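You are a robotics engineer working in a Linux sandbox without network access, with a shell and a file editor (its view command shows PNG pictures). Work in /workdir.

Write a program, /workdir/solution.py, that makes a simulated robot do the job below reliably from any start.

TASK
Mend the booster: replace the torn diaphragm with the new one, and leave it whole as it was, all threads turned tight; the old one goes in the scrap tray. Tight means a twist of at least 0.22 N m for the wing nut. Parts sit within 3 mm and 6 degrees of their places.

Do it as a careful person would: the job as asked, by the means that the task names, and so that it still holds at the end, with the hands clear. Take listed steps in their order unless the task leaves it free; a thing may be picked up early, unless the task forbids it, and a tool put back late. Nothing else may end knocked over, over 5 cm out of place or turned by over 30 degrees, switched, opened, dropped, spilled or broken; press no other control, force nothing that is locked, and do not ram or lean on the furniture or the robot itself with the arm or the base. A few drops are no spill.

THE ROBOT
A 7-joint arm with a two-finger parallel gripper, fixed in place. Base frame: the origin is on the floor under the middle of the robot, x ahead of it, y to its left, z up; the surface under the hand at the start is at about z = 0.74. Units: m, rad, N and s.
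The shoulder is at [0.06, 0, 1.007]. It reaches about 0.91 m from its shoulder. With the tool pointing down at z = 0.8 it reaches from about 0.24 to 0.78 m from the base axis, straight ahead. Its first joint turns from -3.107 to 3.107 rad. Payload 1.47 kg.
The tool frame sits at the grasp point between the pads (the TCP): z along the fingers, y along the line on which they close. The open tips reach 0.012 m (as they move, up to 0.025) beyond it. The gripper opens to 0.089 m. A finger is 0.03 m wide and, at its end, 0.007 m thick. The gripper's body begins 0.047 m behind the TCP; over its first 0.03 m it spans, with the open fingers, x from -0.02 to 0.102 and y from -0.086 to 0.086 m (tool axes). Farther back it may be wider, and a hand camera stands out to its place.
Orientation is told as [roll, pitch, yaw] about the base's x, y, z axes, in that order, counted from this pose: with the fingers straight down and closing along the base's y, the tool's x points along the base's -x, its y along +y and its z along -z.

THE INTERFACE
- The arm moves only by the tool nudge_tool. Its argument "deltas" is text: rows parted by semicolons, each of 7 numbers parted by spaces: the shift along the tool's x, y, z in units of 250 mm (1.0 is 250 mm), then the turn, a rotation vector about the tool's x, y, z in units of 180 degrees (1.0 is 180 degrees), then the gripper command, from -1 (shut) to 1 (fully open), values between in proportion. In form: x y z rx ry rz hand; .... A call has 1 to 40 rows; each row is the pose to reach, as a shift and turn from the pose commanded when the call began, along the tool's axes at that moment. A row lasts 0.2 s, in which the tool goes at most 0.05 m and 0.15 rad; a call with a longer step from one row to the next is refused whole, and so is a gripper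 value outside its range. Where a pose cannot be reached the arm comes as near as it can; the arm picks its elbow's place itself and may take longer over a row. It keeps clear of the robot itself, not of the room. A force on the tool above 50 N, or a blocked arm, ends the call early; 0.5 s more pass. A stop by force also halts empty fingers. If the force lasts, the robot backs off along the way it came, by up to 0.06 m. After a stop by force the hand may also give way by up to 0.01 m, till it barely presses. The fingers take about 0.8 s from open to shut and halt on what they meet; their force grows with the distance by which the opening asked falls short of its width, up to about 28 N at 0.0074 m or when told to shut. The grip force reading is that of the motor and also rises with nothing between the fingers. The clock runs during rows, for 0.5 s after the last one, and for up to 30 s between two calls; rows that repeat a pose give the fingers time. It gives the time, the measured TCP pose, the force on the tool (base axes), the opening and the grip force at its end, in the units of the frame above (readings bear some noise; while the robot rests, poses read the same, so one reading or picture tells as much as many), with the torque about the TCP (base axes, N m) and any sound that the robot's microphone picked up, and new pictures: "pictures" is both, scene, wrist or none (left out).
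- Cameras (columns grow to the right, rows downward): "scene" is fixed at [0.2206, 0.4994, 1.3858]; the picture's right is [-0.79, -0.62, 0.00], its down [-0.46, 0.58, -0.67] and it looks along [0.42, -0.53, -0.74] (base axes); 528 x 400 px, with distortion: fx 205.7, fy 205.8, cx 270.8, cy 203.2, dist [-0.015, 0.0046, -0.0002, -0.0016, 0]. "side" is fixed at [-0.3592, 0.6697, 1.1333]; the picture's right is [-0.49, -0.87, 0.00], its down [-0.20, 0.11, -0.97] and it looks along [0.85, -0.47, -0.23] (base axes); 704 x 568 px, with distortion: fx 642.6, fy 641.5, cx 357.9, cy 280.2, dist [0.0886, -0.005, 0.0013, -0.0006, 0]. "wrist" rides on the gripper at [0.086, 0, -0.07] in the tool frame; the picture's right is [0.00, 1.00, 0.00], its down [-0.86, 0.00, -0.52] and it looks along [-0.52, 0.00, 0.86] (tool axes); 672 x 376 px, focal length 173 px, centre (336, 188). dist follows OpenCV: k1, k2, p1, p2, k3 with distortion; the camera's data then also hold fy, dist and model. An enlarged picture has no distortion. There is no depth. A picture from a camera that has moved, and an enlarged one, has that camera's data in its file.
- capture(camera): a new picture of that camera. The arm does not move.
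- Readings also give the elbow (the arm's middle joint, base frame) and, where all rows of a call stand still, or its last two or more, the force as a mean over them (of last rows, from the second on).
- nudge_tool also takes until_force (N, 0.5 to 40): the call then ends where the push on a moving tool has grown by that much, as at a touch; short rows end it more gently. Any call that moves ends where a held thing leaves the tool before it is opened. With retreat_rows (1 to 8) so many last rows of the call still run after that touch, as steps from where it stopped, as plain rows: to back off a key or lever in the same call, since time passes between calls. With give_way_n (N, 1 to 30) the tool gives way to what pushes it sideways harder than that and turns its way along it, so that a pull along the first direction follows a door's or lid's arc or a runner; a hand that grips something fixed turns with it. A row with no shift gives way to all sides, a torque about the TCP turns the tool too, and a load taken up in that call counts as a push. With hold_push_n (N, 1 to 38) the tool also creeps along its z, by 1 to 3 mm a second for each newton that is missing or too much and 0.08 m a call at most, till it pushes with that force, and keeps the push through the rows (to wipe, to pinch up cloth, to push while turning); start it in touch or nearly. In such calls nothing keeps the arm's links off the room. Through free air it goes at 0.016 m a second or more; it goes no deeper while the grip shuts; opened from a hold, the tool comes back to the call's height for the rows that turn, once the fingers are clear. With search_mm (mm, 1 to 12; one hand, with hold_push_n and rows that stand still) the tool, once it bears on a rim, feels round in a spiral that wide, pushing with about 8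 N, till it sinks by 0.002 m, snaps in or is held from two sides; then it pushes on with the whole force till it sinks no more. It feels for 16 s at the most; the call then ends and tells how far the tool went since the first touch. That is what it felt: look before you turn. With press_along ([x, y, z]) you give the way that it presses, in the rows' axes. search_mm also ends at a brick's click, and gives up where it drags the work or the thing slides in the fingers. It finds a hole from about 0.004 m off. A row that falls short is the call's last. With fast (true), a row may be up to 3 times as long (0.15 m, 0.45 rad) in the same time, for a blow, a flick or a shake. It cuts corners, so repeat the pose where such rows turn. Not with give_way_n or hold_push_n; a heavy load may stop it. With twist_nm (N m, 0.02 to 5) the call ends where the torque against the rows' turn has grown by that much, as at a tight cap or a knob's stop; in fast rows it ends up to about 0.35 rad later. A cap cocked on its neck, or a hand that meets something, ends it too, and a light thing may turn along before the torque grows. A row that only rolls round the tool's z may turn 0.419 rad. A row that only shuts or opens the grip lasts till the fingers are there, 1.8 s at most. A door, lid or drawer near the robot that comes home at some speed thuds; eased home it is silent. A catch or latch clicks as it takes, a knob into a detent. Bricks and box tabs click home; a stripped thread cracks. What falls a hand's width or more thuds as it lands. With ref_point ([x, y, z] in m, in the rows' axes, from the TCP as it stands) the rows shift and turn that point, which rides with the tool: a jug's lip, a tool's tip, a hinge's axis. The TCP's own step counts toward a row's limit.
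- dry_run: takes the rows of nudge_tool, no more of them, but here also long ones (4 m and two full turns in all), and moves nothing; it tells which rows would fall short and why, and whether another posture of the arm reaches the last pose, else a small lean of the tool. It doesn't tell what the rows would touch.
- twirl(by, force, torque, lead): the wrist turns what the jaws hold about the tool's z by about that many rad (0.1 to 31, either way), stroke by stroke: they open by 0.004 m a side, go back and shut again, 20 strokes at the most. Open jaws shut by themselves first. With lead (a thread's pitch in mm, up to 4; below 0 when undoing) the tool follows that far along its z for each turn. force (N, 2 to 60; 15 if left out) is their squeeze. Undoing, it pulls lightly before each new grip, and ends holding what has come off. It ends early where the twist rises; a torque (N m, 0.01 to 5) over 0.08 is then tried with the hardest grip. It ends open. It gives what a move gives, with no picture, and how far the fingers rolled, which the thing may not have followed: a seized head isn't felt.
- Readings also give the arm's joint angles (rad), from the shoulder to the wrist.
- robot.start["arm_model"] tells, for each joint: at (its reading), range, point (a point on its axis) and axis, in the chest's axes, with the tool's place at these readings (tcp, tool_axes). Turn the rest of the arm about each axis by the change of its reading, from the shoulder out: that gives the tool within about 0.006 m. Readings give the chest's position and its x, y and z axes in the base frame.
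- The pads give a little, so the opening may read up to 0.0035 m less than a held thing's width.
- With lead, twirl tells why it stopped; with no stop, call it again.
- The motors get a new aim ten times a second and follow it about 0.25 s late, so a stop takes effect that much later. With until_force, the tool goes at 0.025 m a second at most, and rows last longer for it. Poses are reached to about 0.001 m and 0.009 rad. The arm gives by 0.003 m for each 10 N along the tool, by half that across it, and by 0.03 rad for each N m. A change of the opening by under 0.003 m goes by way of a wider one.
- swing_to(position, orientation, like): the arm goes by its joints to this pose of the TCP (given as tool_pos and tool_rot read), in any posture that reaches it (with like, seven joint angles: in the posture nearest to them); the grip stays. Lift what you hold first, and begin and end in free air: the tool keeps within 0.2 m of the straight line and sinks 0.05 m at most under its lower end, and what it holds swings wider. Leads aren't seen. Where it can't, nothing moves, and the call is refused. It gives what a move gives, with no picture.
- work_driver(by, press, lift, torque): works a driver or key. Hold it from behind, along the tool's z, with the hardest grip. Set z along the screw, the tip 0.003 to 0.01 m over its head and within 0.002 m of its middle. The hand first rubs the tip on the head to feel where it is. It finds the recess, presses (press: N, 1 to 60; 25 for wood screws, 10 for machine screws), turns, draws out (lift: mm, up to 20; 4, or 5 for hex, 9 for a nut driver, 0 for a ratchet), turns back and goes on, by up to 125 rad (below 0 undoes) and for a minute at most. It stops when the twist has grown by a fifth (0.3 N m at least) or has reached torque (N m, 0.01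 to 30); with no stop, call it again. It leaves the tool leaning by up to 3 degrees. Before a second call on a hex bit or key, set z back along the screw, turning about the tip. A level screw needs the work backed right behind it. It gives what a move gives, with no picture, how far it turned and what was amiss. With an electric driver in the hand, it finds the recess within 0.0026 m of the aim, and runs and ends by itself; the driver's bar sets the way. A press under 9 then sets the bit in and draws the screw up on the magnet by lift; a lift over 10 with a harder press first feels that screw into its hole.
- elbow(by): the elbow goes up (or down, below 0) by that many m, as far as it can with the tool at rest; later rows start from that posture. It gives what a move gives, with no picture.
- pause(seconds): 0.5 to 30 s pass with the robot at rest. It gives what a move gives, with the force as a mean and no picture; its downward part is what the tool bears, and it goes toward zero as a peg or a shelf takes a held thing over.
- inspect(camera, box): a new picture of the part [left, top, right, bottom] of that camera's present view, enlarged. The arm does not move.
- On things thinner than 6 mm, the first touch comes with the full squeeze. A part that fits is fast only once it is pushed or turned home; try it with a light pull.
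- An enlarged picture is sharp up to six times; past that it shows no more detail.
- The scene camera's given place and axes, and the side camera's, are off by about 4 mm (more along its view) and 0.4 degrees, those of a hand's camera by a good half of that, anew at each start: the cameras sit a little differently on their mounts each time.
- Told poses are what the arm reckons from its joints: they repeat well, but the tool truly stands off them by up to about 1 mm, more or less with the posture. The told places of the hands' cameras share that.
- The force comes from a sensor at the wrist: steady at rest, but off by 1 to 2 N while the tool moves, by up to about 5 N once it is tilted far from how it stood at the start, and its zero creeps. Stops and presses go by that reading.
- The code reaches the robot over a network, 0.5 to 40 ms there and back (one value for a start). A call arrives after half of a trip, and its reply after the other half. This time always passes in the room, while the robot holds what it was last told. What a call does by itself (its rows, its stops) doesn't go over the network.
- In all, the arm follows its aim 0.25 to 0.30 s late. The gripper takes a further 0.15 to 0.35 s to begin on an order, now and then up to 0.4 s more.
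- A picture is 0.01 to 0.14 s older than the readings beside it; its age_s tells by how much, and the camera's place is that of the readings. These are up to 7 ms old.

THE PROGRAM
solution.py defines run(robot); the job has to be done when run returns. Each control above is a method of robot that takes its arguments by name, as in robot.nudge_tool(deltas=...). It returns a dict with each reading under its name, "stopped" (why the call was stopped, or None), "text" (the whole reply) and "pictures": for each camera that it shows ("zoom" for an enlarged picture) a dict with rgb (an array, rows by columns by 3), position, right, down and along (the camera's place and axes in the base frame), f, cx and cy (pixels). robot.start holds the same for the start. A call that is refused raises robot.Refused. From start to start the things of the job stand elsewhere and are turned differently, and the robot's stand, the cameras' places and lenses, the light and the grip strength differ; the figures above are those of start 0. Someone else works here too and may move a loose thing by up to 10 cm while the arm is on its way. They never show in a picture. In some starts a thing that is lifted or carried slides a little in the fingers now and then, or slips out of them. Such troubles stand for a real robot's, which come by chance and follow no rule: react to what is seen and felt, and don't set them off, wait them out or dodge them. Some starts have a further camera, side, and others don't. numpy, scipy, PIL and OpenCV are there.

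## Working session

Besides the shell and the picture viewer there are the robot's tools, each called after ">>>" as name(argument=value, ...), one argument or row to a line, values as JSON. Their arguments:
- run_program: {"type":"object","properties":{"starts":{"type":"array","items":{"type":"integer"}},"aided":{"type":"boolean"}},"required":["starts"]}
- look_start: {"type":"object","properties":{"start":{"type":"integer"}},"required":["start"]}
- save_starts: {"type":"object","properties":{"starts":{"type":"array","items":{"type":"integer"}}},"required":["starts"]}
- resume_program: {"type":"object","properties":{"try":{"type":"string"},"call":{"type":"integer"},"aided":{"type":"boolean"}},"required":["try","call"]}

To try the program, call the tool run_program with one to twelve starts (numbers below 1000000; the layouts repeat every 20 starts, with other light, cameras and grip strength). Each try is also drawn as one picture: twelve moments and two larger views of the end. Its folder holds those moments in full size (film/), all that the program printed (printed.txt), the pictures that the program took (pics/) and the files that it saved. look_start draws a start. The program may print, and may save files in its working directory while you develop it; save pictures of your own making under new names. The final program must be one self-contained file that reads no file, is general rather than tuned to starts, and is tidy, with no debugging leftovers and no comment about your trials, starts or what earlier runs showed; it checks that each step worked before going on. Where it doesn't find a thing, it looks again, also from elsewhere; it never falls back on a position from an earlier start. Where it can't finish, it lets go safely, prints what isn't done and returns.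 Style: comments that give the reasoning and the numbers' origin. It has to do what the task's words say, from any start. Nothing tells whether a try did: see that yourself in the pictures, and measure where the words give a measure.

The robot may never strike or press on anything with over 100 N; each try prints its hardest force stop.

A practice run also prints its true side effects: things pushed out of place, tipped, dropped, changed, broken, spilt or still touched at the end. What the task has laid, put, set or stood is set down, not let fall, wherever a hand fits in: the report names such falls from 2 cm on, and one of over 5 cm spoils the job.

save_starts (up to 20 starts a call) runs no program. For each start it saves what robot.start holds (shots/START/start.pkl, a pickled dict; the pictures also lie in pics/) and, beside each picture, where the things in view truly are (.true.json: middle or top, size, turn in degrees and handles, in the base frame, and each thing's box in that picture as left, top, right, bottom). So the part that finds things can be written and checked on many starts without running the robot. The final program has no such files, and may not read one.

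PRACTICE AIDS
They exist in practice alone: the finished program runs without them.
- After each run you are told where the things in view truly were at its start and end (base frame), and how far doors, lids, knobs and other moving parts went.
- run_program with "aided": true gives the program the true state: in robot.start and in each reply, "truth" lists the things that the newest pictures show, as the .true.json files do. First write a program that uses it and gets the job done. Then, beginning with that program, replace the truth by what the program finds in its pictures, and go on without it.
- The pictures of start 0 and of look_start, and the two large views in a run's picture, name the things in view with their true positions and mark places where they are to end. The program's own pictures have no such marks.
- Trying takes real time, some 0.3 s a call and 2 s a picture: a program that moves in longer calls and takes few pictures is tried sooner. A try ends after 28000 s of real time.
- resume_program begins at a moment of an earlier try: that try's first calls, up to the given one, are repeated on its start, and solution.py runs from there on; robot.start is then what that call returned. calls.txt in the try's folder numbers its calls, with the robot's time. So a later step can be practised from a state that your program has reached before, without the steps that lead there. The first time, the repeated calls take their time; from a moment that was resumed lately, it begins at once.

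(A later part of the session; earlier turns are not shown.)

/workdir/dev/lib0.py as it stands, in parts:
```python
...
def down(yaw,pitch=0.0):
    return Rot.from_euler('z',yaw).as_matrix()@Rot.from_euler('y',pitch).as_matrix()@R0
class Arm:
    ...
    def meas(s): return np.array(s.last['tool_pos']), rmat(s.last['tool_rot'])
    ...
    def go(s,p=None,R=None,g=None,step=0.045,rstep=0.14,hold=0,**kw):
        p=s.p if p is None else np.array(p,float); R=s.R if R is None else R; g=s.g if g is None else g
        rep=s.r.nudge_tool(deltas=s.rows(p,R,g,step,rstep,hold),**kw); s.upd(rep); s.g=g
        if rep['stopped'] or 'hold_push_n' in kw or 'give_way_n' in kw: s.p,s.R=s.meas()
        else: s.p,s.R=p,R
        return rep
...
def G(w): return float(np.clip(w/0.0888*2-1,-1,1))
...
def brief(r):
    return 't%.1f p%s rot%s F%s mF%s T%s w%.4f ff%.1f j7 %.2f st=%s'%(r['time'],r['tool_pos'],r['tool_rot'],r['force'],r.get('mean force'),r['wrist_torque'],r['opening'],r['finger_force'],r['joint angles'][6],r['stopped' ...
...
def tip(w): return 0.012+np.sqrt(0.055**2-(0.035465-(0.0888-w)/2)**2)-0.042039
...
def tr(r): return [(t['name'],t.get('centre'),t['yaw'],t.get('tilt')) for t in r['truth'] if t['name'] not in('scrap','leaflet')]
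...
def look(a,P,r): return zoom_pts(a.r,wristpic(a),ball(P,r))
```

```bash
cd /workdir && cat runs/005_start0/printed.txt | cut -c1-330 | head -120; cat dev/e4.py dev/e5.py
```

```text
0 t11.9 p[0.3375, 0.3905, 0.9134] rot[-0.002, 0.004, -0.779] F[-3.6, 1.8, 0.4] mF[-3.53, 2.2, 0.33] T[0.16, 0.19, -0.04] w0.0144 ff28.1 j7 -1.44 st=None
1 t18.7 p[0.3372, 0.3907, 0.9138] rot[-0.002, 0.002, -0.78] F[-3.6, 1.8, 0.6] mF[-3.59, 1.67, 0.5] T[0.0, 0.03, -0.03] w0.0144 ff28.0 j7 -1.43 st=None
11 t83.6 p[0.3372, 0.3907, 0.9193] rot[-0.002, 0.002, -0.78] F[-3.4, 1.0, 0.9] mF[-3.44, 1.11, 0.81] T[0.05, -0.01, -0.01] w0.0144 ff27.9 j7 -1.39 st=None
  pull t84.8 p[0.3372, 0.3907, 0.9193] rot[-0.003, 0.002, -0.778] F[-1.2, 4.0, -6.4] mF[-1.13, 4.09, -6.21] T[0.14, -0.04, 0.02] w0.0144 ff27.8 j7 -1.39 st=None
12 t92.0 p[0.3382, 0.39, 0.9194] rot[-0.005, 0.002, -0.78] F[-2.7, 1.1, -0.1] mF[-2.74, 1.01, -0.01] T[0.01, 0.08, 0.0] w0.0144 ff27.7 j7 -1.38 st=None
  pull t93.2 p[0.3381, 0.3897, 0.9234] rot[-0.005, 0.001, -0.785] F[-2.0, 1.4, -0.8] mF[-1.9, 1.6, -1.01] T[0.02, 0.08, 0.0] w0.0144 ff27.6 j7 -1.38 st=None
  inhand t94.9 p[0.3393, 0.3897, 0.9498] rot[-0.003, 0.0, -0.787] F[0.0, 0.1, -0.1] mF[0.15, -0.13, -0.1] T[-0.01, 0.01, 0.0] w0.0144 ff28.0 j7 -1.39 st=None [('diaphragm', [0.189, 0.36, 0.749], 89.0, 0), ('valve plate', [0.364, 0.364, 0.837], -45.0, 0), ('pump head', [0.364, 0.364, 0.86], -45.0, 0), ('clamp bar', [0.364, 0.364,
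  place t99.8 p[0.266, 0.265, 0.7669] rot[-0.003, -0.002, -0.789] F[0.2, 0.0, 0.3] mFNone T[-0.02, 0.01, -0.01] w0.0144 ff27.6 j7 -1.43 st=stopped in row 7: the force on the tool changed by as much as was asked; the commanded pose now lies on the row's line, as far along as the tool got [stopped in row 7: the force on the tool c
[('diaphragm', [0.189, 0.36, 0.749], 89.0, 0), ('valve plate', [0.364, 0.364, 0.837], -45.0, 0), ('pump head', [0.364, 0.364, 0.86], -45.0, 0), ('clamp bar', [0.364, 0.364, 0.881], -45.0, 0), ('wing nut', [0.266, 0.265, 0.751], 117.0, 0), ('wing nut', [0.39, 0.339, 0.897], -45.0, 0), ('torn diaphragm', [0.364, 0.364, 0.821], -45
0 t113.4 p[0.389, 0.3391, 0.914] rot[0.0, 0.002, -0.782] F[0.0, -0.3, 0.1] mF[-0.02, -0.24, 0.1] T[0.06, 0.0, 0.0] w0.0144 ff27.4 j7 -1.54 st=None
1 t119.6 p[0.3893, 0.3389, 0.9152] rot[-0.002, 0.002, -0.782] F[1.3, -2.1, 0.4] mF[1.5, -2.21, 0.12] T[0.0, -0.04, -0.03] w0.0144 ff27.9 j7 -1.54 st=None
11 t184.7 p[0.3894, 0.3386, 0.9198] rot[-0.002, 0.0, -0.782] F[1.3, -1.9, 0.4] mF[1.67, -1.88, 0.26] T[-0.03, -0.04, -0.02] w0.0144 ff27.4 j7 -1.53 st=None
  pull t185.9 p[0.3894, 0.3386, 0.9198] rot[0.0, 0.0, -0.782] F[4.0, 0.2, -7.2] mF[4.0, 0.24, -6.86] T[0.1, -0.11, -0.01] w0.0144 ff28.0 j7 -1.54 st=None
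12 t193.1 p[0.3884, 0.3391, 0.9199] rot[0.002, -0.004, -0.778] F[0.1, 0.0, -0.3] mF[0.21, -0.01, 0.14] T[0.01, 0.03, 0.0] w0.0144 ff28.1 j7 -1.53 st=None
  pull t194.2 p[0.3883, 0.3389, 0.9239] rot[0.002, -0.004, -0.78] F[0.3, 0.1, 0.0] mF[0.13, 0.1, 0.1] T[-0.01, 0.05, 0.0] w0.0144 ff27.0 j7 -1.53 st=None
  inhand t196.0 p[0.3885, 0.339, 0.9501] rot[0.002, -0.004, -0.78] F[0.3, -0.3, 0.4] mF[0.3, -0.04, 0.3] T[0.05, 0.05, 0.0] w0.0144 ff28.2 j7 -1.55 st=None [('diaphragm', [0.189, 0.36, 0.749], 89.0, 0), ('valve plate', [0.364, 0.364, 0.837], -45.0, 0), ('pump head', [0.364, 0.364, 0.86], -45.0, 0), ('clamp bar', [0.364, 0.364, 0
  place t200.8 p[0.3069, 0.2232, 0.7681] rot[0.002, -0.006, -0.78] F[0.3, -0.1, 0.8] mFNone T[0.02, 0.01, 0.0] w0.0144 ff27.2 j7 -1.62 st=stopped in row 7: the force on the tool changed by as much as was asked; the commanded pose now lies on the row's line, as far along as the tool got [stopped in row 7: the force on the tool ch
[('diaphragm', [0.189, 0.36, 0.749], 89.0, 0), ('valve plate', [0.364, 0.364, 0.837], -45.0, 0), ('pump head', [0.364, 0.364, 0.86], -45.0, 0), ('clamp bar', [0.364, 0.364, 0.881], -45.0, 0), ('wing nut', [0.266, 0.265, 0.751], 117.0, 0), ('wing nut', [0.307, 0.223, 0.751], 117.0, 0), ('torn diaphragm', [0.364, 0.364, 0.821], -4
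bar t211.0 p[0.3652, 0.3636, 0.9025] rot[0.002, 0.005, -0.787] F[0.5, 0.3, 0.2] mFNone T[-0.03, 0.09, 0.0] w0.0396 ff0.1 j7 -1.45 st=None
bar t212.7 p[0.3652, 0.3636, 0.9024] rot[0.002, 0.005, -0.787] F[0.2, 0.1, 0.6] mF[0.28, 0.13, 0.33] T[0.0, 0.03, 0.0] w0.0201 ff27.8 j7 -1.45 st=None
  inhand t213.7 p[0.3652, 0.3635, 0.9024] rot[0.002, 0.005, -0.787] F[0.6, 0.1, 0.2] mF[0.28, 0.12, 0.3] T[-0.01, 0.08, 0.0] w0.0201 ff27.8 j7 -1.45 st=None [('diaphragm', [0.189, 0.36, 0.749], 89.0, 0), ('valve plate', [0.364, 0.364, 0.837], -45.0, 0), ('pump head', [0.364, 0.364, 0.86], -45.0, 0), ('clamp bar', [0.364, 0.365, 
bar lift t215.7 p[0.3653, 0.3635, 0.9365] rot[0.002, 0.005, -0.787] F[0.4, 0.4, -0.5] mFNone T[-0.06, 0.08, 0.01] w0.0201 ff27.7 j7 -1.47 st=None
  inhand t216.6 p[0.3652, 0.3635, 0.9362] rot[0.002, 0.005, -0.787] F[0.1, 0.0, -0.1] mF[0.2, 0.37, -0.42] T[0.0, 0.02, 0.01] w0.0201 ff28.0 j7 -1.47 st=None [('diaphragm', [0.189, 0.36, 0.749], 89.0, 0), ('valve plate', [0.364, 0.364, 0.837], -45.0, 0), ('pump head', [0.364, 0.364, 0.86], -45.0, 0), ('clamp bar', [0.365, 0.365,
  place t221.7 p[0.3782, 0.1525, 0.7665] rot[0.002, 0.005, -0.787] F[-0.3, -0.5, 0.6] mFNone T[0.04, -0.05, -0.01] w0.0201 ff27.9 j7 -1.90 st=stopped in row 7: the force on the tool changed by as much as was asked; the commanded pose now lies on the row's line, as far along as the tool got [stopped in row 7: the force on the too
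[('diaphragm', [0.189, 0.36, 0.749], 89.0, 0), ('valve plate', [0.364, 0.364, 0.837], -45.0, 0), ('pump head', [0.364, 0.364, 0.86], -45.0, 0), ('clamp bar', [0.377, 0.153, 0.745], -45.0, 0), ('wing nut', [0.266, 0.265, 0.751], 117.0, 0), ('wing nut', [0.307, 0.223, 0.751], 117.0, 0), ('torn diaphragm', [0.364, 0.364, 0.821], -4
head t232.0 p[0.3643, 0.3639, 0.8928] rot[0.0, -0.002, -0.785] F[0.5, 0.0, 0.4] mFNone T[0.02, 0.07, 0.0] w0.0459 ff0.2 j7 -1.44 st=None
head t233.5 p[0.3643, 0.3638, 0.8928] rot[0.0, -0.002, -0.785] F[0.1, -0.1, 0.0] mF[0.11, -0.16, 0.15] T[0.05, 0.02, 0.0] w0.0279 ff28.3 j7 -1.44 st=None
  inhand t234.5 p[0.3643, 0.3638, 0.8928] rot[0.0, -0.002, -0.785] F[0.1, -0.1, 0.1] mF[0.13, -0.2, 0.16] T[0.04, 0.02, 0.01] w0.0279 ff28.3 j7 -1.44 st=None [('diaphragm', [0.189, 0.36, 0.749], 89.0, 0), ('valve plate', [0.364, 0.364, 0.837], -45.0, 0), ('pump head', [0.364, 0.364, 0.86], -45.0, 0), ('clamp bar', [0.377, 0.153,
head lift t237.7 p[0.3647, 0.364, 0.9589] rot[0.0, -0.002, -0.787] F[-0.1, -0.3, -0.6] mFNone T[0.04, -0.01, 0.01] w0.0279 ff28.1 j7 -1.47 st=None
  inhand t238.7 p[0.3647, 0.3641, 0.9587] rot[0.0, -0.002, -0.785] F[0.0, -0.2, -0.6] mF[-0.08, -0.1, -0.67] T[0.03, 0.0, 0.0] w0.0279 ff27.8 j7 -1.47 st=None [('diaphragm', [0.189, 0.36, 0.749], 89.0, 0), ('valve plate', [0.364, 0.364, 0.837], -45.0, 0), ('pump head', [0.365, 0.364, 0.926], -45.0, 0), ('clamp bar', [0.377, 0.15
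  place t245.8 p[0.4705, 0.0737, 0.7889] rot[0.002, -0.002, -0.787] F[0.2, -0.4, 0.6] mFNone T[0.06, 0.02, 0.0] w0.0279 ff28.2 j7 -2.17 st=stopped in row 8: the force on the tool changed by as much as was asked; the commanded pose now lies on the row's line, as far along as the tool got [stopped in row 8: the force on the tool c
[('diaphragm', [0.189, 0.36, 0.749], 89.0, 0), ('valve plate', [0.364, 0.364, 0.837], -45.0, 0), ('pump head', [0.47, 0.074, 0.756], -45.0, 0), ('clamp bar', [0.377, 0.153, 0.745], -45.0, 0), ('wing nut', [0.266, 0.265, 0.751], 117.0, 0), ('wing nut', [0.307, 0.223, 0.751], 117.0, 0), ('torn diaphragm', [0.364, 0.364, 0.821], -4
plate t256.6 p[0.3638, 0.3644, 0.854] rot[-0.003, 0.0, -0.785] F[0.3, 0.0, 0.1] mFNone T[0.0, 0.06, 0.0] w0.0720 ff0.0 j7 -1.41 st=None
plate t258.4 p[0.3639, 0.3643, 0.8542] rot[-0.003, 0.0, -0.785] F[0.3, -0.1, 0.2] mF[0.5, 0.02, 0.23] T[0.01, 0.06, 0.0] w0.0519 ff27.9 j7 -1.41 st=None
  inhand t259.3 p[0.3639, 0.3643, 0.8542] rot[-0.003, 0.0, -0.785] F[0.5, -0.4, 0.1] mF[0.5, -0.05, 0.18] T[0.05, 0.09, 0.0] w0.0519 ff27.7 j7 -1.41 st=None [('diaphragm', [0.189, 0.36, 0.749], 89.0, 0), ('valve plate', [0.364, 0.364, 0.837], -45.0, 0), ('pump head', [0.47, 0.074, 0.756], -45.0, 0), ('clamp bar', [0.377, 0.153, 
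plate lift t263.1 p[0.364, 0.3645, 0.9348] rot[-0.003, 0.0, -0.785] F[0.1, -0.2, -0.6] mFNone T[0.03, 0.02, 0.0] w0.0519 ff27.7 j7 -1.46 st=None
  inhand t264.1 p[0.364, 0.3646, 0.9344] rot[-0.003, 0.0, -0.785] F[-0.2, -0.2, -0.2] mF[-0.06, 0.01, -0.45] T[0.03, -0.03, 0.0] w0.0519 ff27.9 j7 -1.46 st=None [('diaphragm', [0.189, 0.36, 0.749], 89.0, 0), ('valve plate', [0.364, 0.365, 0.917], -45.0, 0), ('pump head', [0.47, 0.074, 0.756], -45.0, 0), ('clamp bar', [0.377, 0.1
  place t269.7 p[0.222, 0.5061, 0.7643] rot[-0.003, 0.001, -0.784] F[0.1, 0.0, 0.4] mFNone T[0.0, 0.03, 0.0] w0.0519 ff27.7 j7 -0.86 st=stopped in row 9: the force on the tool changed by as much as was asked; the commanded pose now lies on the row's line, as far along as the tool got [stopped in row 9: the force on the tool chan
[('diaphragm', [0.189, 0.36, 0.749], 89.0, 0), ('valve plate', [0.222, 0.506, 0.747], -45.0, 0), ('pump head', [0.47, 0.074, 0.756], -45.0, 0), ('clamp bar', [0.377, 0.153, 0.745], -45.0, 0), ('wing nut', [0.266, 0.265, 0.751], 117.0, 0), ('wing nut', [0.307, 0.223, 0.751], 117.0, 0), ('torn diaphragm', [0.364, 0.364, 0.821], -4
dia t281.4 p[0.3634, 0.364, 0.8418] rot[-0.003, 0.004, -0.784] F[0.5, -0.2, 0.2] mFNone T[0.03, 0.07, 0.0] w0.0717 ff0.1 j7 -1.40 st=None
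dia t283.2 p[0.3634, 0.3639, 0.8419] rot[-0.003, 0.004, -0.784] F[0.4, 0.0, 0.2] mF[0.12, 0.02, 0.31] T[0.03, 0.06, 0.01] w0.0519 ff27.9 j7 -1.40 st=None
  inhand t284.2 p[0.3634, 0.3639, 0.8419] rot[-0.003, 0.004, -0.784] F[0.1, -0.1, 0.4] mF[0.05, 0.0, 0.3] T[0.02, 0.03, 0.0] w0.0519 ff27.6 j7 -1.40 st=None [('diaphragm', [0.189, 0.36, 0.749], 89.0, 0), ('valve plate', [0.222, 0.506, 0.747], -45.0, 0), ('pump head', [0.47, 0.074, 0.756], -45.0, 0), ('clamp bar', [0.377, 0.153, 
dia lift t288.7 p[0.3634, 0.3638, 0.9402] rot[-0.003, 0.004, -0.784] F[0.1, 0.0, -0.6] mFNone T[0.0, 0.02, -0.01] w0.0519 ff27.5 j7 -1.47 st=None
  inhand t289.6 p[0.3633, 0.3638, 0.9399] rot[-0.003, 0.004, -0.784] F[0.1, -0.1, -0.3] mF[0.02, -0.03, -0.33] T[0.01, 0.02, -0.01] w0.0519 ff27.7 j7 -1.47 st=None [('diaphragm', [0.189, 0.36, 0.749], 89.0, 0), ('valve plate', [0.222, 0.506, 0.747], -45.0, 0), ('pump head', [0.47, 0.074, 0.756], -45.0, 0), ('clamp bar', [0.377, 
  place t296.8 p[0.5404, 0.2013, 0.7741] rot[0.002, 0.0, -0.787] F[0.3, 0.1, 0.3] mFNone T[0.01, 0.03, 0.0] w0.0519 ff27.6 j7 -1.88 st=stopped in row 9: the force on the tool changed by as much as was asked; the commanded pose now lies on the row's line, as far along as the tool got [stopped in row 9: the force on the tool chang
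[('diaphragm', [0.189, 0.36, 0.749], 89.0, 0), ('valve plate', [0.222, 0.506, 0.747], -45.0, 0), ('pump head', [0.47, 0.074, 0.756], -45.0, 0), ('clamp bar', [0.377, 0.153, 0.745], -45.0, 0), ('wing nut', [0.266, 0.265, 0.751], 117.0, 0), ('wing nut', [0.307, 0.223, 0.751], 117.0, 0), ('torn diaphragm', [0.602, 0.14, 0.804], -45
def run(robot):
    a=Arm(robot)
    C=np.array([0.3640,0.3644,0.]); psi=-np.pi/4; u=np.array([np.cos(psi),np.sin(psi),0]); n=np.array([-u[1],u[0],0])
    W=lambda x,y,z:C+x*u+y*n+z*Z
    R=down(psi)
    def inhand(half=50):
        r=a.go(hold=1,pictures='wrist'); r=zoom_at(robot,r['pictures']['wrist'],a.p-[0,0,0.02],half); print('  inhand',brief(a.last),tr(r))
    a.go(W(0,0,1.05),R,g=G(0.046))
    cam_over(a,W(0,0,0.886),0.14,psi,70)
    for s,park in((-1,(0.0,-0.14)),(1,(0.06,-0.14))):
        a.go(W(s*0.036,0,0.95),R,g=G(0.046)); a.go(W(s*0.036,0,0.9135),R,hold=1)
        for k in range(20):
            r=stroke(a,-1,0.0005)
            if k<2 or k>10: print(k,brief(r))
            if k>=11:
                p=a.p.copy(); r=a.go(p+Z*0.004,hold=2); print('  pull',brief(r))
                if r['tool_pos'][2]>p[2]+0.002: break
                a.go(p)
        a.go([a.p[0],a.p[1],0.95]); inhand(32)
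        a.go(W(*park,0.95)); place(a,0.74+0.0275); a.go(g=G(0.046)); a.go(W(*park,0.85))
        print(tr(cam_over(a,W(*park,0.752),0.13,psi,32))); a.go([a.p[0],a.p[1],0.96])
    for name,zb,zt,w,park in(('bar',0.876,0.8775,0.02,(0.16,-0.14)),('head',0.844,0.868,0.026,(0.28,-0.13)),('plate',0.830,0.832,0.052,(-0.2,-0.0)),('dia',0.812,0.821,0.052,(0.24,0.01))):
        cam_over(a,W(0,0,zt),0.14,psi,70,g=G(w+0.02))
        cam_over(a,W(-0.09,0,zt),0.14,psi,10); zoom_at(robot,a.last['pictures']['wrist'],W(0,0,zt),50)
        robot.inspect(camera='side',box=[234,295,354,405])
        a.go(W(0,0,0.95)); r=a.go(W(0,0,zt+tip(w)),hold=1); print(name,brief(r))
        r=a.go(g=-1,hold=2); print(name,brief(r)); inhand(60)
        r=a.go(W(0,0,0.91+zt-zb+tip(w)),step=0.006,until_force=10); print(name,'lift',brief(r)); inhand(60)
        robot.inspect(camera='side',box=[234,250,354,360])
        a.go(W(*park,a.p[2])); place(a,0.74+(0.004 if name=='dia' else 0)+zt-zb+tip(w)); a.go(g=G(w+0.02)); a.go(W(*park,0.86))
        print(tr(cam_over(a,W(*park,0.755),0.14,psi,70))); a.go([a.p[0],a.p[1],0.96])
    cam_over(a,W(0,0,0.88),0.14,psi,70)
    cam_over(a,W(-0.09,0,0.86),0.16,psi,10); zoom_at(robot,a.last['pictures']['wrist'],W(0,0,0.85),50)
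    robot.inspect(camera='side',box=[234,295,354,405])
    a.go(W(-0.2,-0.127,0.96))
    cam_over(a,[0.189,0.36,0.758],0.14,psi,45)
def run(robot):
    a=Arm(robot); a.g=-1
    C=np.array([0.3640,0.3644,0.]); psi=-np.pi/4; u=np.array([np.cos(psi),np.sin(psi),0]); n=np.array([-u[1],u[0],0])
    W=lambda x,y,z:C+x*u+y*n+z*Z
    a.go(g=G(0.059)); a.go(a.p+Z*0.2,down(psi))
    def to(P,yaw):
        y0=Rot.from_matrix(a.R@R0).as_euler('xyz')[2]; y0=(y0+1.5*np.pi+0.3)%(2*np.pi)-1.5*np.pi-0.3
        if abs(yaw-y0)>2: a.go(R=down((y0+yaw)/2))
        a.go(P,down(yaw),hold=1)
    a.go(g=1)
    # empty pump
    for yaw,off,z in((psi,0,0.96),(psi,0.086,0.97),(psi-np.pi/2,0,0.96),(psi-np.pi,0,0.96),(psi-np.pi,-0.086,0.97)):
        to(W(off,0,z),yaw); look(a,W(0,0,0.85),0.075); look(a,W(0,0,0.76),0.09)
    for nm,(x,y),z,r in(('tray',(0.24,0.01),0.76,0.08),('head',(0.28,-0.13),0.756,0.055),('bar',(0.16,-0.14),0.745,0.055),('nut',(0.06,-0.14),0.751,0.022),('dia',(-0.121,-0.127),0.749,0.035),('plate',(-0.2,0.0),0.747,0.055)):
        for yaw,off,zz in((psi,0.086,0.83),(psi,-0.04,0.81),(psi-np.pi,0,0.82),(psi+np.pi/2-0.35,-0.04,0.81)):
            if nm in('nut','dia') and yaw==psi+np.pi/2-0.35: yaw=psi+np.pi/2-0.32
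            d=np.array([np.cos(yaw),np.sin(yaw),0]); P=W(x,y,zz+(0.05 if nm=='tray' else 0))+off*d
            a.go([a.p[0],a.p[1],0.95]); to([P[0],P[1],0.95],yaw); a.go(P,hold=1)
            look(a,W(x,y,z),r); print(nm,brief(a.last))
    a.go([a.p[0],a.p[1],0.97]); to(W(0,-0.1,0.97),psi)
    side=np.array([-0.3592,0.6697,1.1333]); d=a.p-side; az=np.arctan2(d[1],d[0])
    for yaw,g in((az,1),(az,-1),(az-np.pi/2,-1)):
        a.g=g; to([a.p[0],a.p[1],1.05],yaw); r=a.go(hold=3); print(brief(r)); robot.inspect(camera='side',box=[230,0,500,250])
    to(W(0,-0.1,1.1),psi+np.pi/2-0.35); a.go(g=1,pictures='wrist')
    to(W(0.1,-0.1,1.1),psi); a.go(pictures='wrist')
```

View /workdir/start0/pics/000_scene.png

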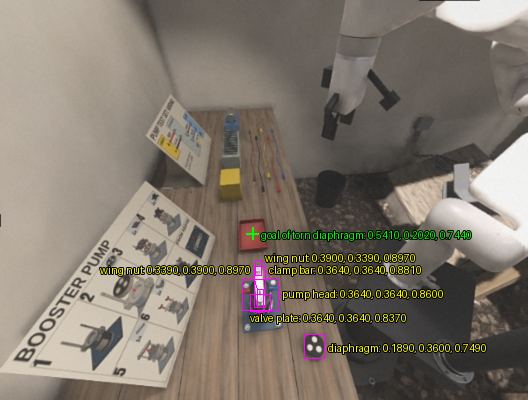

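View /workdir/start0/pics/000_wrist.png

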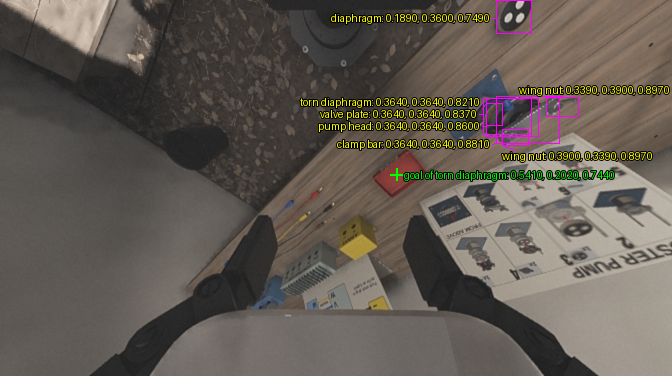

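View /workdir/v/a.png

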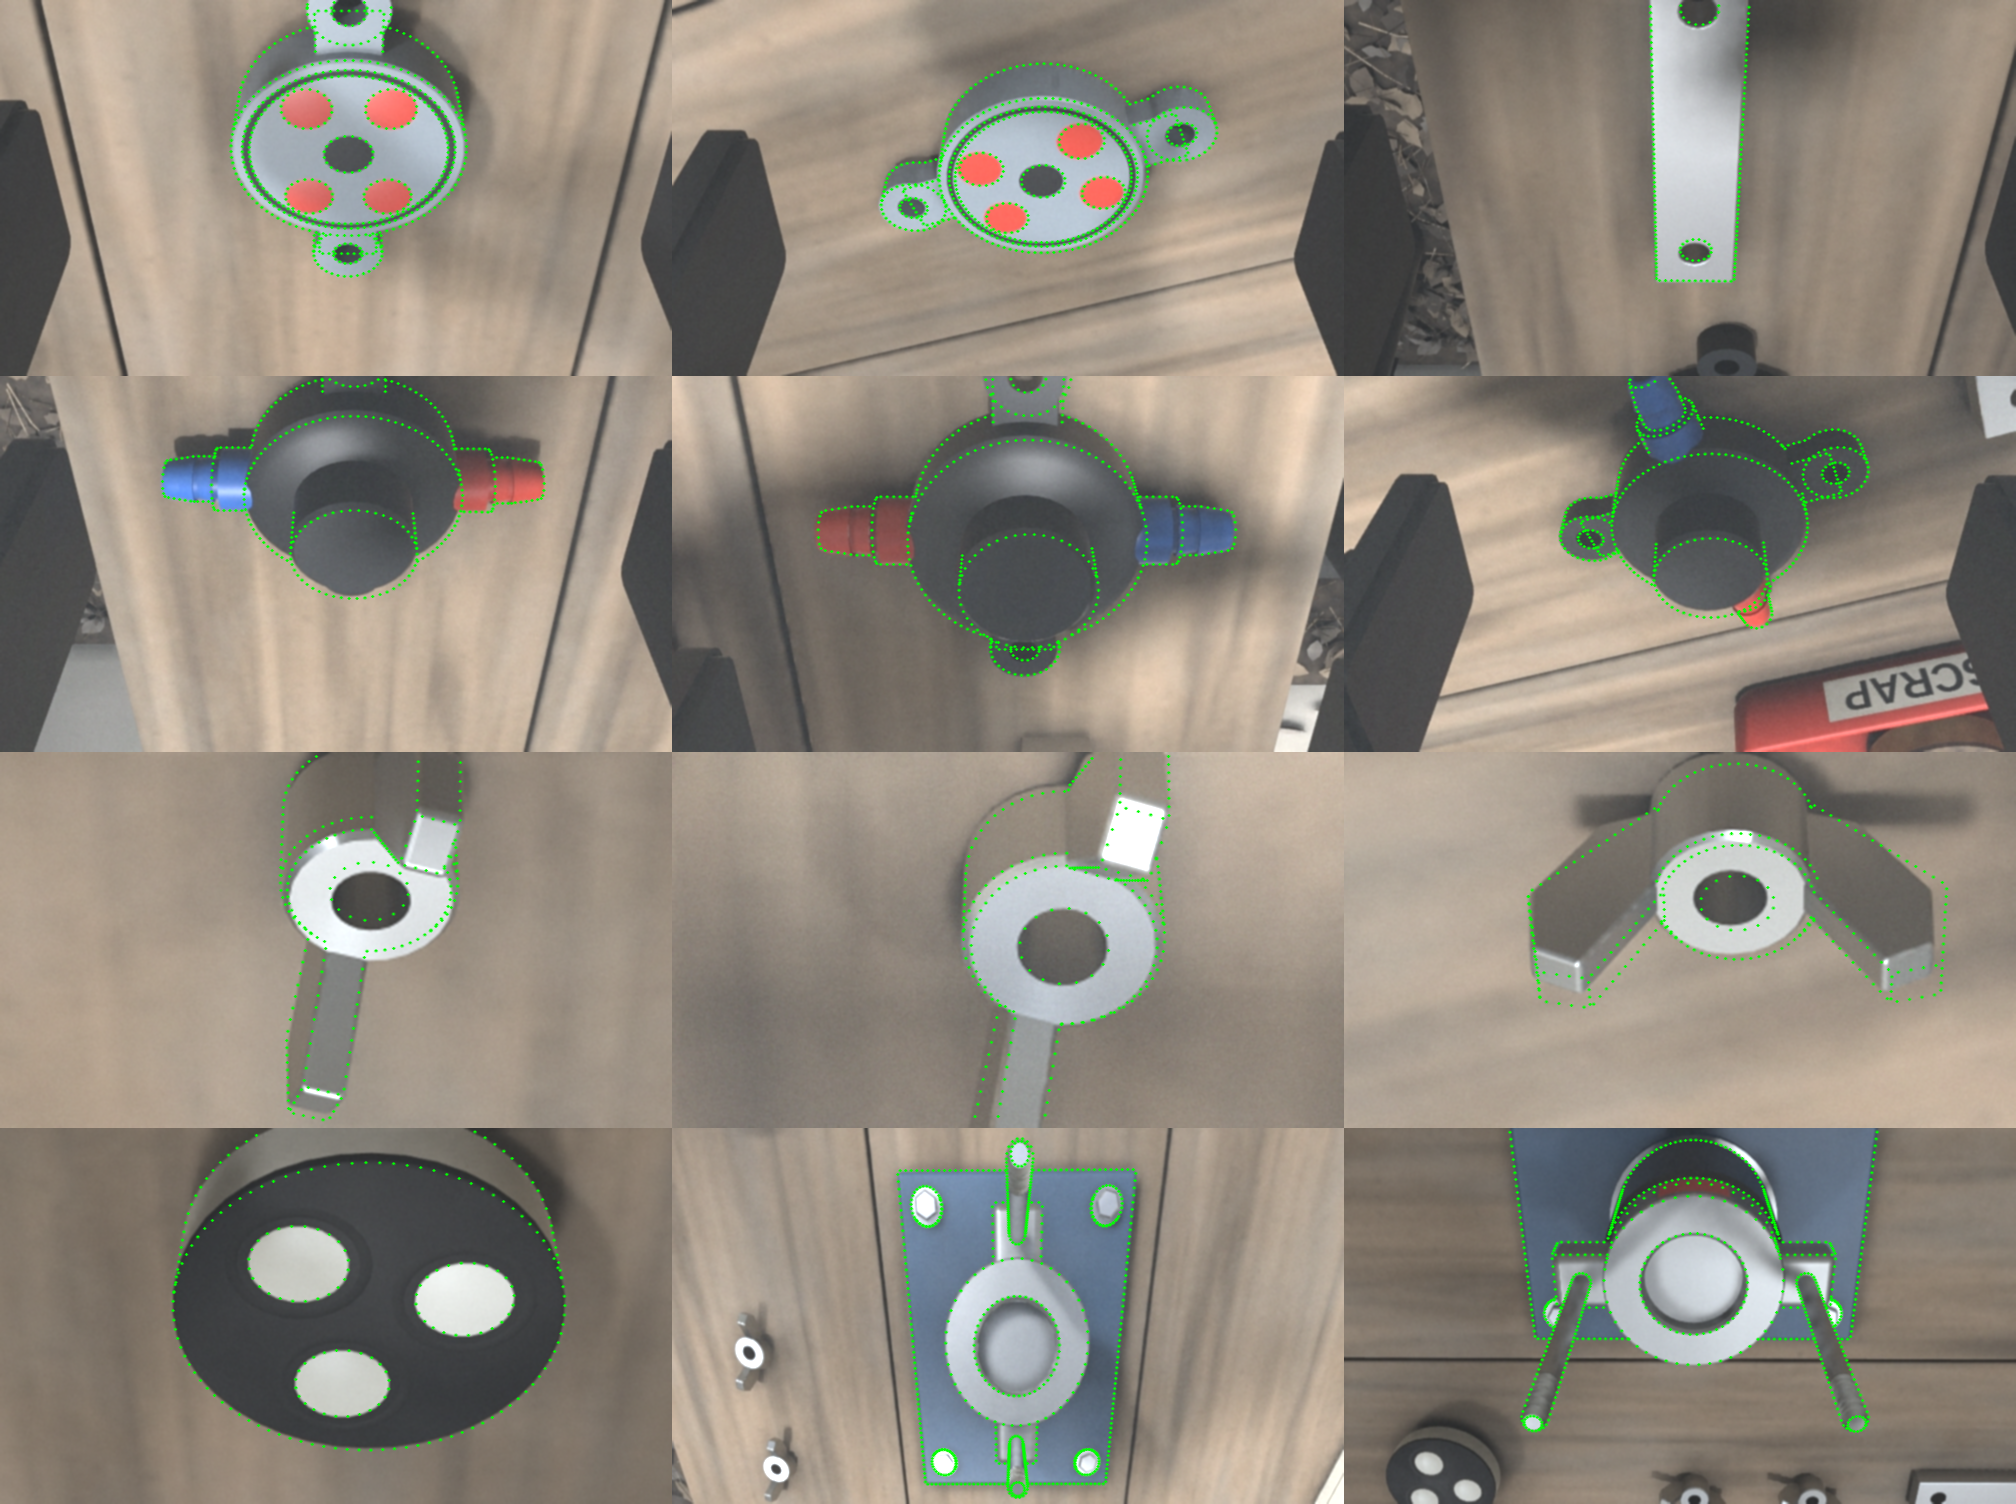

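```bash
cd /workdir && cat > dev/e6.py <<'EOF'
def run(robot):
    a=Arm(robot); a.g=1
    C=np.array([0.3640,0.3644,0.]); psi=-np.pi/4; u=np.array([np.cos(psi),np.sin(psi),0]); n=np.array([-u[1],u[0],0])
    W=lambda x,y,z:C+x*u+y*n+z*Z
    R=down(psi)
    def settle(P,Rr=None,n=3):
        P=np.array(P); Rr=a.R if Rr is None else Rr
        a.go(P,Rr,hold=1)
        for k in range(n):
            p,Rm=a.meas(); e=P-p; er=Rot.from_matrix(Rr@Rm.T).as_rotvec()
            print('     settle',k,np.round(e*1000,2),np.round(er*1000,1))
            if np.abs(e).max()<0.00025: break
            a.go(a.p+e,Rot.from_rotvec(er).as_matrix()@a.R,hold=1)
    def sink(z,f=4):
        r=a.go([a.p[0],a.p[1],z],step=0.002,until_force=f); print('  sink to %.4f'%z,brief(r)); return r
    # new diaphragm: yaw 89 -> -31 mod 120; want -45: pick with psi+14
    P=np.array([0.189,0.36,0]); Rp=down(psi+np.radians(14))
    a.go(P+Z*0.97,Rp,g=G(0.072)); a.go(P+Z*0.8); settle(P+Z*(0.749+tip(0.052))); r=a.go(g=-1,hold=2); print('grip',brief(r))
    a.go(P+Z*0.97); a.go(W(0,0,0.97),R); settle(W(0,0,0.852)); look(a,W(0,0,0.825),0.05)
    sink(0.836); a.go(g=G(0.062)); a.go(W(0,0,0.97),hold=1); print(tr(look(a,W(0,0,0.85),0.06)))
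    for name,zb,zt,w,park in(('plate',0.830,0.832,0.052,(-0.2,-0.0)),('head',0.844,0.868,0.028,(0.28,-0.13)),('bar',0.876,0.8775,0.02,(0.159,-0.14))):
        h=zt-zb+tip(w)
        a.go(W(*park,0.97),g=G(w+0.02)); a.go(W(*park,0.81)); settle(W(*park,0.74+h)); r=a.go(g=-1,hold=2); print(name,'grip',brief(r))
        a.go(W(*park,0.97)); a.go(W(0,0,0.97)); settle(W(0,0,0.903+h)); print(tr(look(a,W(0,0,0.905),0.05)))
        sink(0.885+h); 
        sink(zb+h-0.004); a.go(g=G(w+0.012)); a.go(W(0,0,0.97),hold=1); print(tr(look(a,W(0,0,0.85),0.06)))
    park=(0.06,-0.14)
    a.go(W(*park,0.97),g=G(0.046)); a.go(W(*park,0.81)); settle(W(*park,0.7675)); r=a.go(g=-1,hold=2); print('nut grip',brief(r))
    a.go(W(*park,0.97)); a.go(W(0.036,0,0.97)); settle(W(0.036,0,0.931)); print(tr(look(a,W(0.036,0,0.905),0.025)))
    sink(0.912); print(tr(look(a,W(0.036,0,0.905),0.025)))
EOF
cat dev/lib0.py dev/e6.py > solution.py; tail -5 runs/006_start0/calls.txt
```

```text
287 507.0 s nudge_tool
288 509.8 s nudge_tool
289 511.5 s nudge_tool
290 514.1 s nudge_tool
291 514.9 s nudge_tool
```

>>> resume_program(
  try="006_start0",
  call=291,
  aided=true,
)

```text
start 0: the program ran to its end; ended at 616 s after 86 calls; force stops 0; side effects: dp nut1 is still touched; picture: runs/007_start0/film.png
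truly, at the start (base frame, m): diaphragm middle [0.189, 0.36, 0.749], turned 89.0 degrees; valve plate middle [0.364, 0.364, 0.837], turned -45.0 degrees; pump head middle [0.364, 0.364, 0.86], turned -45.0 degrees; clamp bar middle [0.364, 0.364, 0.881], turned -45.0 degrees; wing nut middle [0.339, 0.39, 0.897], turned -45.0 degrees; wing nut middle [0.39, 0.339, 0.897], turned -45.0 degrees; torn diaphragm middle [0.364, 0.364, 0.821], turned -45.0 degrees; scrap top [0.541, 0.202, 0.744], turned -45.0 degrees
truly, at the end (base frame, m): diaphragm middle [0.364, 0.365, 0.821], turned 78.0 degrees; valve plate middle [0.364, 0.365, 0.837], turned -46.0 degrees; pump head middle [0.364, 0.364, 0.86], turned -44.0 degrees; clamp bar middle [0.364, 0.365, 0.881], turned -45.0 degrees; wing nut middle [0.266, 0.265, 0.751], turned 117.0 degrees; wing nut middle [0.39, 0.339, 0.908], turned 117.0 degrees; torn diaphragm middle [0.54, 0.201, 0.753], turned -45.0 degrees; scrap top [0.541, 0.202, 0.744], turned -45.0 degrees; scrap tray middle [0.541, 0.202, 0.752], turned -45.0 degrees; leaflet middle [0.613, 0.52, 0.873], turned -57.0 degrees
8985 t595.6 p[0.364, 0.3645, 0.9073] rot[0.012, 0.007, -0.783] F[0.1, -0.2, 0.4] mFNone T[0.03, 0.06, 0.0] w0.0201 ff28.6 j7 -1.53 st=stopped in row 5: the force on the tool changed by as much as was asked; the commanded pose now lies on the row's line, as far along as the tool got [stopped in row 5: the force on the tool changed by as much as was asked; the commanded pose now lies on the row's line, as far along as the tool got]
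[('diaphragm', [0.364, 0.365, 0.821], 78.0, 0), ('valve plate', [0.364, 0.365, 0.837], -46.0, 0), ('pump head', [0.364, 0.364, 0.86], -44.0, 0), ('clamp bar', [0.364, 0.365, 0.881], -45.0, 0), ('wing nut', [0.266, 0.265, 0.751], 117.0, 0), ('wing nut', [0.307, 0.223, 0.751], 117.0, 0), ('torn diaphragm', [0.54, 0.201, 0.753], -45.0, 0), ('scrap tray', [0.541, 0.202, 0.752], -45.0, 0)]
     settle 0 [0.23 0.78 0.  ] [8.5 7.1 1. ]
     settle 1 [ 0.53 -0.32  0.  ] [-4.2 -1.4  2. ]
     settle 2 [-1.07 -0.02 -0.1 ] [-4.2 -1.4  2. ]
nut grip t606.4 p[0.3064, 0.223, 0.7675] rot[0.012, 0.002, -0.786] F[0.2, 0.1, 0.3] mF[0.02, 0.01, 0.27] T[-0.01, 0.02, -0.01] w0.0144 ff28.3 j7 -1.62 st=None
     settle 0 [1.56 0.64 0.6 ] [3.5 7.8 6. ]
     settle 1 [-0.94  0.14 -0.3 ] [ 1.4 -4.2 -3.1]
     settle 2 [ 0.06 -0.76 -0.3 ] [ 1.4 -4.2 -3.1]
[('diaphragm', [0.364, 0.365, 0.821], 78.0, 0), ('valve plate', [0.364, 0.365, 0.837], -46.0, 0), ('pump head', [0.364, 0.364, 0.86], -44.0, 0), ('clamp bar', [0.364, 0.365, 0.881], -45.0, 0), ('wing nut', [0.266, 0.265, 0.751], 117.0, 0), ('wing nut', [0.39, 0.338, 0.914], 117.0, 1), ('torn diaphragm', [0.54, 0.201, 0.753], -45.0, 0), ('scrap tray', [0.541, 0.202, 0.752], -45.0, 0)]
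  sink to 0.9120 t616.4 p[0.3895, 0.3387, 0.9245] rot[0.014, 0.01, -0.783] F[-0.4, -0.3, -0.2] mFNone T[0.03, -0.01, -0.01] w0.0144 ff28.2 j7 -1.60 st=stopped in row 5: the force on the tool changed by as much as was asked; the commanded pose now lies on the row's line, as far along as the tool got [stopped in row 5: the force on the tool changed by as much as was asked; the commanded pose now lies on the row's line, as far along as the tool got]
[('diaphragm', [0.364, 0.365, 0.821], 78.0, 0), ('valve plate', [0.364, 0.365, 0.837], -46.0, 0), ('pump head', [0.364, 0.364, 0.86], -44.0, 0), ('clamp bar', [0.364, 0.365, 0.881], -45.0, 0), ('wing nut', [0.266, 0.265, 0.751], 117.0, 0), ('wing nut', [0.39, 0.339, 0.908], 117.0, 1), ('torn diaphragm', [0.54, 0.201, 0.753], -45.0, 0), ('scrap tray', [0.541, 0.202, 0.752], -45.0, 0)]
```

```bash
cd /workdir && sed 's/stopped in row \([0-9]*\): the force on the tool changed[^]]*\]/TOUCH row \1/' runs/007_start0/printed.txt | cut -c1-260; ls runs/007_start0/pics | grep png | tail -12
```

```text
     settle 0 [-1.1   0.2   0.05] [2.7 0.7 2.9]
     settle 1 [0.2  0.1  0.15] [1.  1.7 2.9]
grip t521.7 p[0.1887, 0.3599, 0.7712] rot[0.0, -0.002, -0.544] F[0.4, -0.1, 0.0] mF[0.29, -0.17, -0.12] T[0.03, 0.05, 0.01] w0.0513 ff27.6 j7 -1.46 st=None
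     settle 0 [-1.4  0.1 -0.2] [-1.4  1.4 -0.4]
     settle 1 [0.1 0.3 0.5] [-1.4  1.4 -0.4]
     settle 2 [ 0.1  0.2 -0.4] [ 3.5 -6.4  0.6]
  sink to 0.8360 t531.9 p[0.3647, 0.3646, 0.8467] rot[0.002, -0.001, -0.786] F[-0.1, -0.4, 0.1] mFNone T[0.02, 0.06, 0.0] w0.0513 ff27.4 j7 -1.64 st=TOUCH row 5
[('diaphragm', [0.364, 0.365, 0.821], 78.0, 0), ('valve plate', [0.222, 0.506, 0.747], -45.0, 0), ('pump head', [0.47, 0.074, 0.756], -45.0, 0), ('clamp bar', [0.377, 0.153, 0.745], -45.0, 0), ('wing nut', [0.266, 0.265, 0.751], 117.0, 0), ('wing nut', [0.307,
     settle 0 [ 0.08  0.02 -0.15] [-0.7 -0.7 -1. ]
plate grip t541.2 p[0.2225, 0.506, 0.7647] rot[0.002, 0.0, -0.785] F[0.1, -0.2, 2.3] mF[0.17, -0.31, 1.35] T[-0.04, 0.05, -0.01] w0.0519 ff27.6 j7 -1.34 st=None
     settle 0 [ 0.7   0.3  -0.15] [2.1 2.1 5. ]
     settle 1 [-0.3  -0.6  -0.45] [ 1.4  1.4 -1. ]
     settle 2 [0.7  0.1  0.65] [ 1.4  1.4 -6. ]
[('diaphragm', [0.364, 0.365, 0.821], 78.0, 0), ('valve plate', [0.364, 0.365, 0.91], -45.0, 0), ('pump head', [0.47, 0.074, 0.756], -45.0, 0), ('clamp bar', [0.377, 0.153, 0.745], -45.0, 0), ('wing nut', [0.266, 0.265, 0.751], 117.0, 0), ('wing nut', [0.307, 
  sink to 0.9092 t550.1 p[0.3648, 0.3645, 0.9185] rot[0.003, 0.005, -0.791] F[-0.3, -0.7, 0.0] mFNone T[0.05, 0.01, -0.03] w0.0519 ff27.9 j7 -1.53 st=TOUCH row 7
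  sink to 0.8502 t551.3 p[0.3648, 0.3645, 0.918] rot[0.003, 0.005, -0.789] F[-0.2, -0.7, 0.2] mFNone T[0.04, 0.02, -0.02] w0.0519 ff27.2 j7 -1.53 st=TOUCH row 3
[('diaphragm', [0.364, 0.365, 0.821], 78.0, 0), ('valve plate', [0.364, 0.365, 0.837], -46.0, 0), ('pump head', [0.47, 0.074, 0.756], -45.0, 0), ('clamp bar', [0.377, 0.153, 0.745], -45.0, 0), ('wing nut', [0.266, 0.265, 0.751], 117.0, 0), ('wing nut', [0.307,
     settle 0 [ 0.37  0.49 -0.87] [-2.8  0.   2. ]
     settle 1 [0.67 0.39 0.13] [-2.8  0.   2. ]
     settle 2 [-0.43 -0.31  0.13] [10.6 -0.8  2. ]
head grip t562.6 p[0.4704, 0.0747, 0.7886] rot[0.005, 0.005, -0.782] F[0.2, -0.1, 0.3] mF[0.15, -0.1, 0.19] T[0.03, 0.02, -0.01] w0.0279 ff27.7 j7 -2.51 st=None
     settle 0 [0.4  0.3  0.73] [0.7 0.7 4. ]
     settle 1 [-0.4  -0.4  -0.17] [-0.   1.4  2. ]
     settle 2 [ 0.6   0.3  -0.67] [ 0.7  0.7 -6. ]
[('diaphragm', [0.364, 0.365, 0.821], 78.0, 0), ('valve plate', [0.364, 0.365, 0.837], -46.0, 0), ('pump head', [0.365, 0.365, 0.919], -45.0, 0), ('clamp bar', [0.377, 0.153, 0.745], -45.0, 0), ('wing nut', [0.266, 0.265, 0.751], 117.0, 0), ('wing nut', [0.307
  sink to 0.9337 t572.3 p[0.364, 0.3645, 0.9333] rot[0.007, 0.007, -0.785] F[0.0, 0.0, -0.7] mFNone T[0.01, 0.0, 0.0] w0.0279 ff27.8 j7 -1.51 st=None
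  sink to 0.8887 t573.8 p[0.3639, 0.3645, 0.9274] rot[0.007, 0.007, -0.785] F[0.0, -0.6, -0.4] mFNone T[0.06, 0.0, 0.0] w0.0279 ff28.1 j7 -1.52 st=TOUCH row 5
[('diaphragm', [0.364, 0.365, 0.821], 78.0, 0), ('valve plate', [0.364, 0.365, 0.837], -46.0, 0), ('pump head', [0.364, 0.364, 0.86], -44.0, 0), ('clamp bar', [0.377, 0.153, 0.745], -45.0, 0), ('wing nut', [0.266, 0.265, 0.751], 117.0, 0), ('wing nut', [0.307,
     settle 0 [ 0.14 -0.42 -0.15] [ 0.  -2.8 -0. ]
     settle 1 [-0.16  0.28 -0.35] [ 0.  -2.8 -0. ]
     settle 2 [ 0.34 -0.52 -0.15] [ 0.  -2.8 -0. ]
bar grip t584.5 p[0.3774, 0.1527, 0.7667] rot[0.014, 0.009, -0.785] F[0.5, -0.2, 0.1] mF[0.17, 0.07, 0.25] T[0.08, 0.05, -0.01] w0.0201 ff28.1 j7 -2.08 st=None
     settle 0 [-0.3  -0.4  -0.65] [-2.8 -4.2 -1. ]
     settle 1 [ 0.2   0.3  -0.55] [ 4.2  2.8 -1. ]
     settle 2 [-0.5  -0.3   0.75] [-3.5 -2.1 -1. ]
[('diaphragm', [0.364, 0.365, 0.821], 78.0, 0), ('valve plate', [0.364, 0.365, 0.837], -46.0, 0), ('pump head', [0.364, 0.364, 0.86], -44.0, 0), ('clamp bar', [0.364, 0.365, 0.908], -45.0, 0), ('wing nut', [0.266, 0.265, 0.751], 117.0, 0), ('wing nut', [0.307,
  sink to 0.9115 t593.9 p[0.3639, 0.3643, 0.9117] rot[0.012, 0.005, -0.784] F[0.1, 0.1, -0.1] mFNone T[-0.01, 0.0, 0.0] w0.0201 ff27.9 j7 -1.53 st=None
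  sink to 0.8985 t595.6 p[0.364, 0.3645, 0.9073] rot[0.012, 0.007, -0.783] F[0.1, -0.2, 0.4] mFNone T[0.03, 0.06, 0.0] w0.0201 ff28.6 j7 -1.53 st=TOUCH row 5
[('diaphragm', [0.364, 0.365, 0.821], 78.0, 0), ('valve plate', [0.364, 0.365, 0.837], -46.0, 0), ('pump head', [0.364, 0.364, 0.86], -44.0, 0), ('clamp bar', [0.364, 0.365, 0.881], -45.0, 0), ('wing nut', [0.266, 0.265, 0.751], 117.0, 0), ('wing nut', [0.307,
     settle 0 [0.23 0.78 0.  ] [8.5 7.1 1. ]
     settle 1 [ 0.53 -0.32  0.  ] [-4.2 -1.4  2. ]
     settle 2 [-1.07 -0.02 -0.1 ] [-4.2 -1.4  2. ]
nut grip t606.4 p[0.3064, 0.223, 0.7675] rot[0.012, 0.002, -0.786] F[0.2, 0.1, 0.3] mF[0.02, 0.01, 0.27] T[-0.01, 0.02, -0.01] w0.0144 ff28.3 j7 -1.62 st=None
     settle 0 [1.56 0.64 0.6 ] [3.5 7.8 6. ]
     settle 1 [-0.94  0.14 -0.3 ] [ 1.4 -4.2 -3.1]
     settle 2 [ 0.06 -0.76 -0.3 ] [ 1.4 -4.2 -3.1]
[('diaphragm', [0.364, 0.365, 0.821], 78.0, 0), ('valve plate', [0.364, 0.365, 0.837], -46.0, 0), ('pump head', [0.364, 0.364, 0.86], -44.0, 0), ('clamp bar', [0.364, 0.365, 0.881], -45.0, 0), ('wing nut', [0.266, 0.265, 0.751], 117.0, 0), ('wing nut', [0.39, 
  sink to 0.9120 t616.4 p[0.3895, 0.3387, 0.9245] rot[0.014, 0.01, -0.783] F[-0.4, -0.3, -0.2] mFNone T[0.03, -0.01, -0.01] w0.0144 ff28.2 j7 -1.60 st=TOUCH row 5
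[('diaphragm', [0.364, 0.365, 0.821], 78.0, 0), ('valve plate', [0.364, 0.365, 0.837], -46.0, 0), ('pump head', [0.364, 0.364, 0.86], -44.0, 0), ('clamp bar', [0.364, 0.365, 0.881], -45.0, 0), ('wing nut', [0.266, 0.265, 0.751], 117.0, 0), ('wing nut', [0.39, 
335_wrist.png
347_zoom.png
352_zoom.png
363_zoom.png
368_zoom.png
383_zoom.png
388_zoom.png
402_zoom.png
408_zoom.png
422_zoom.png
424_zoom.png
```

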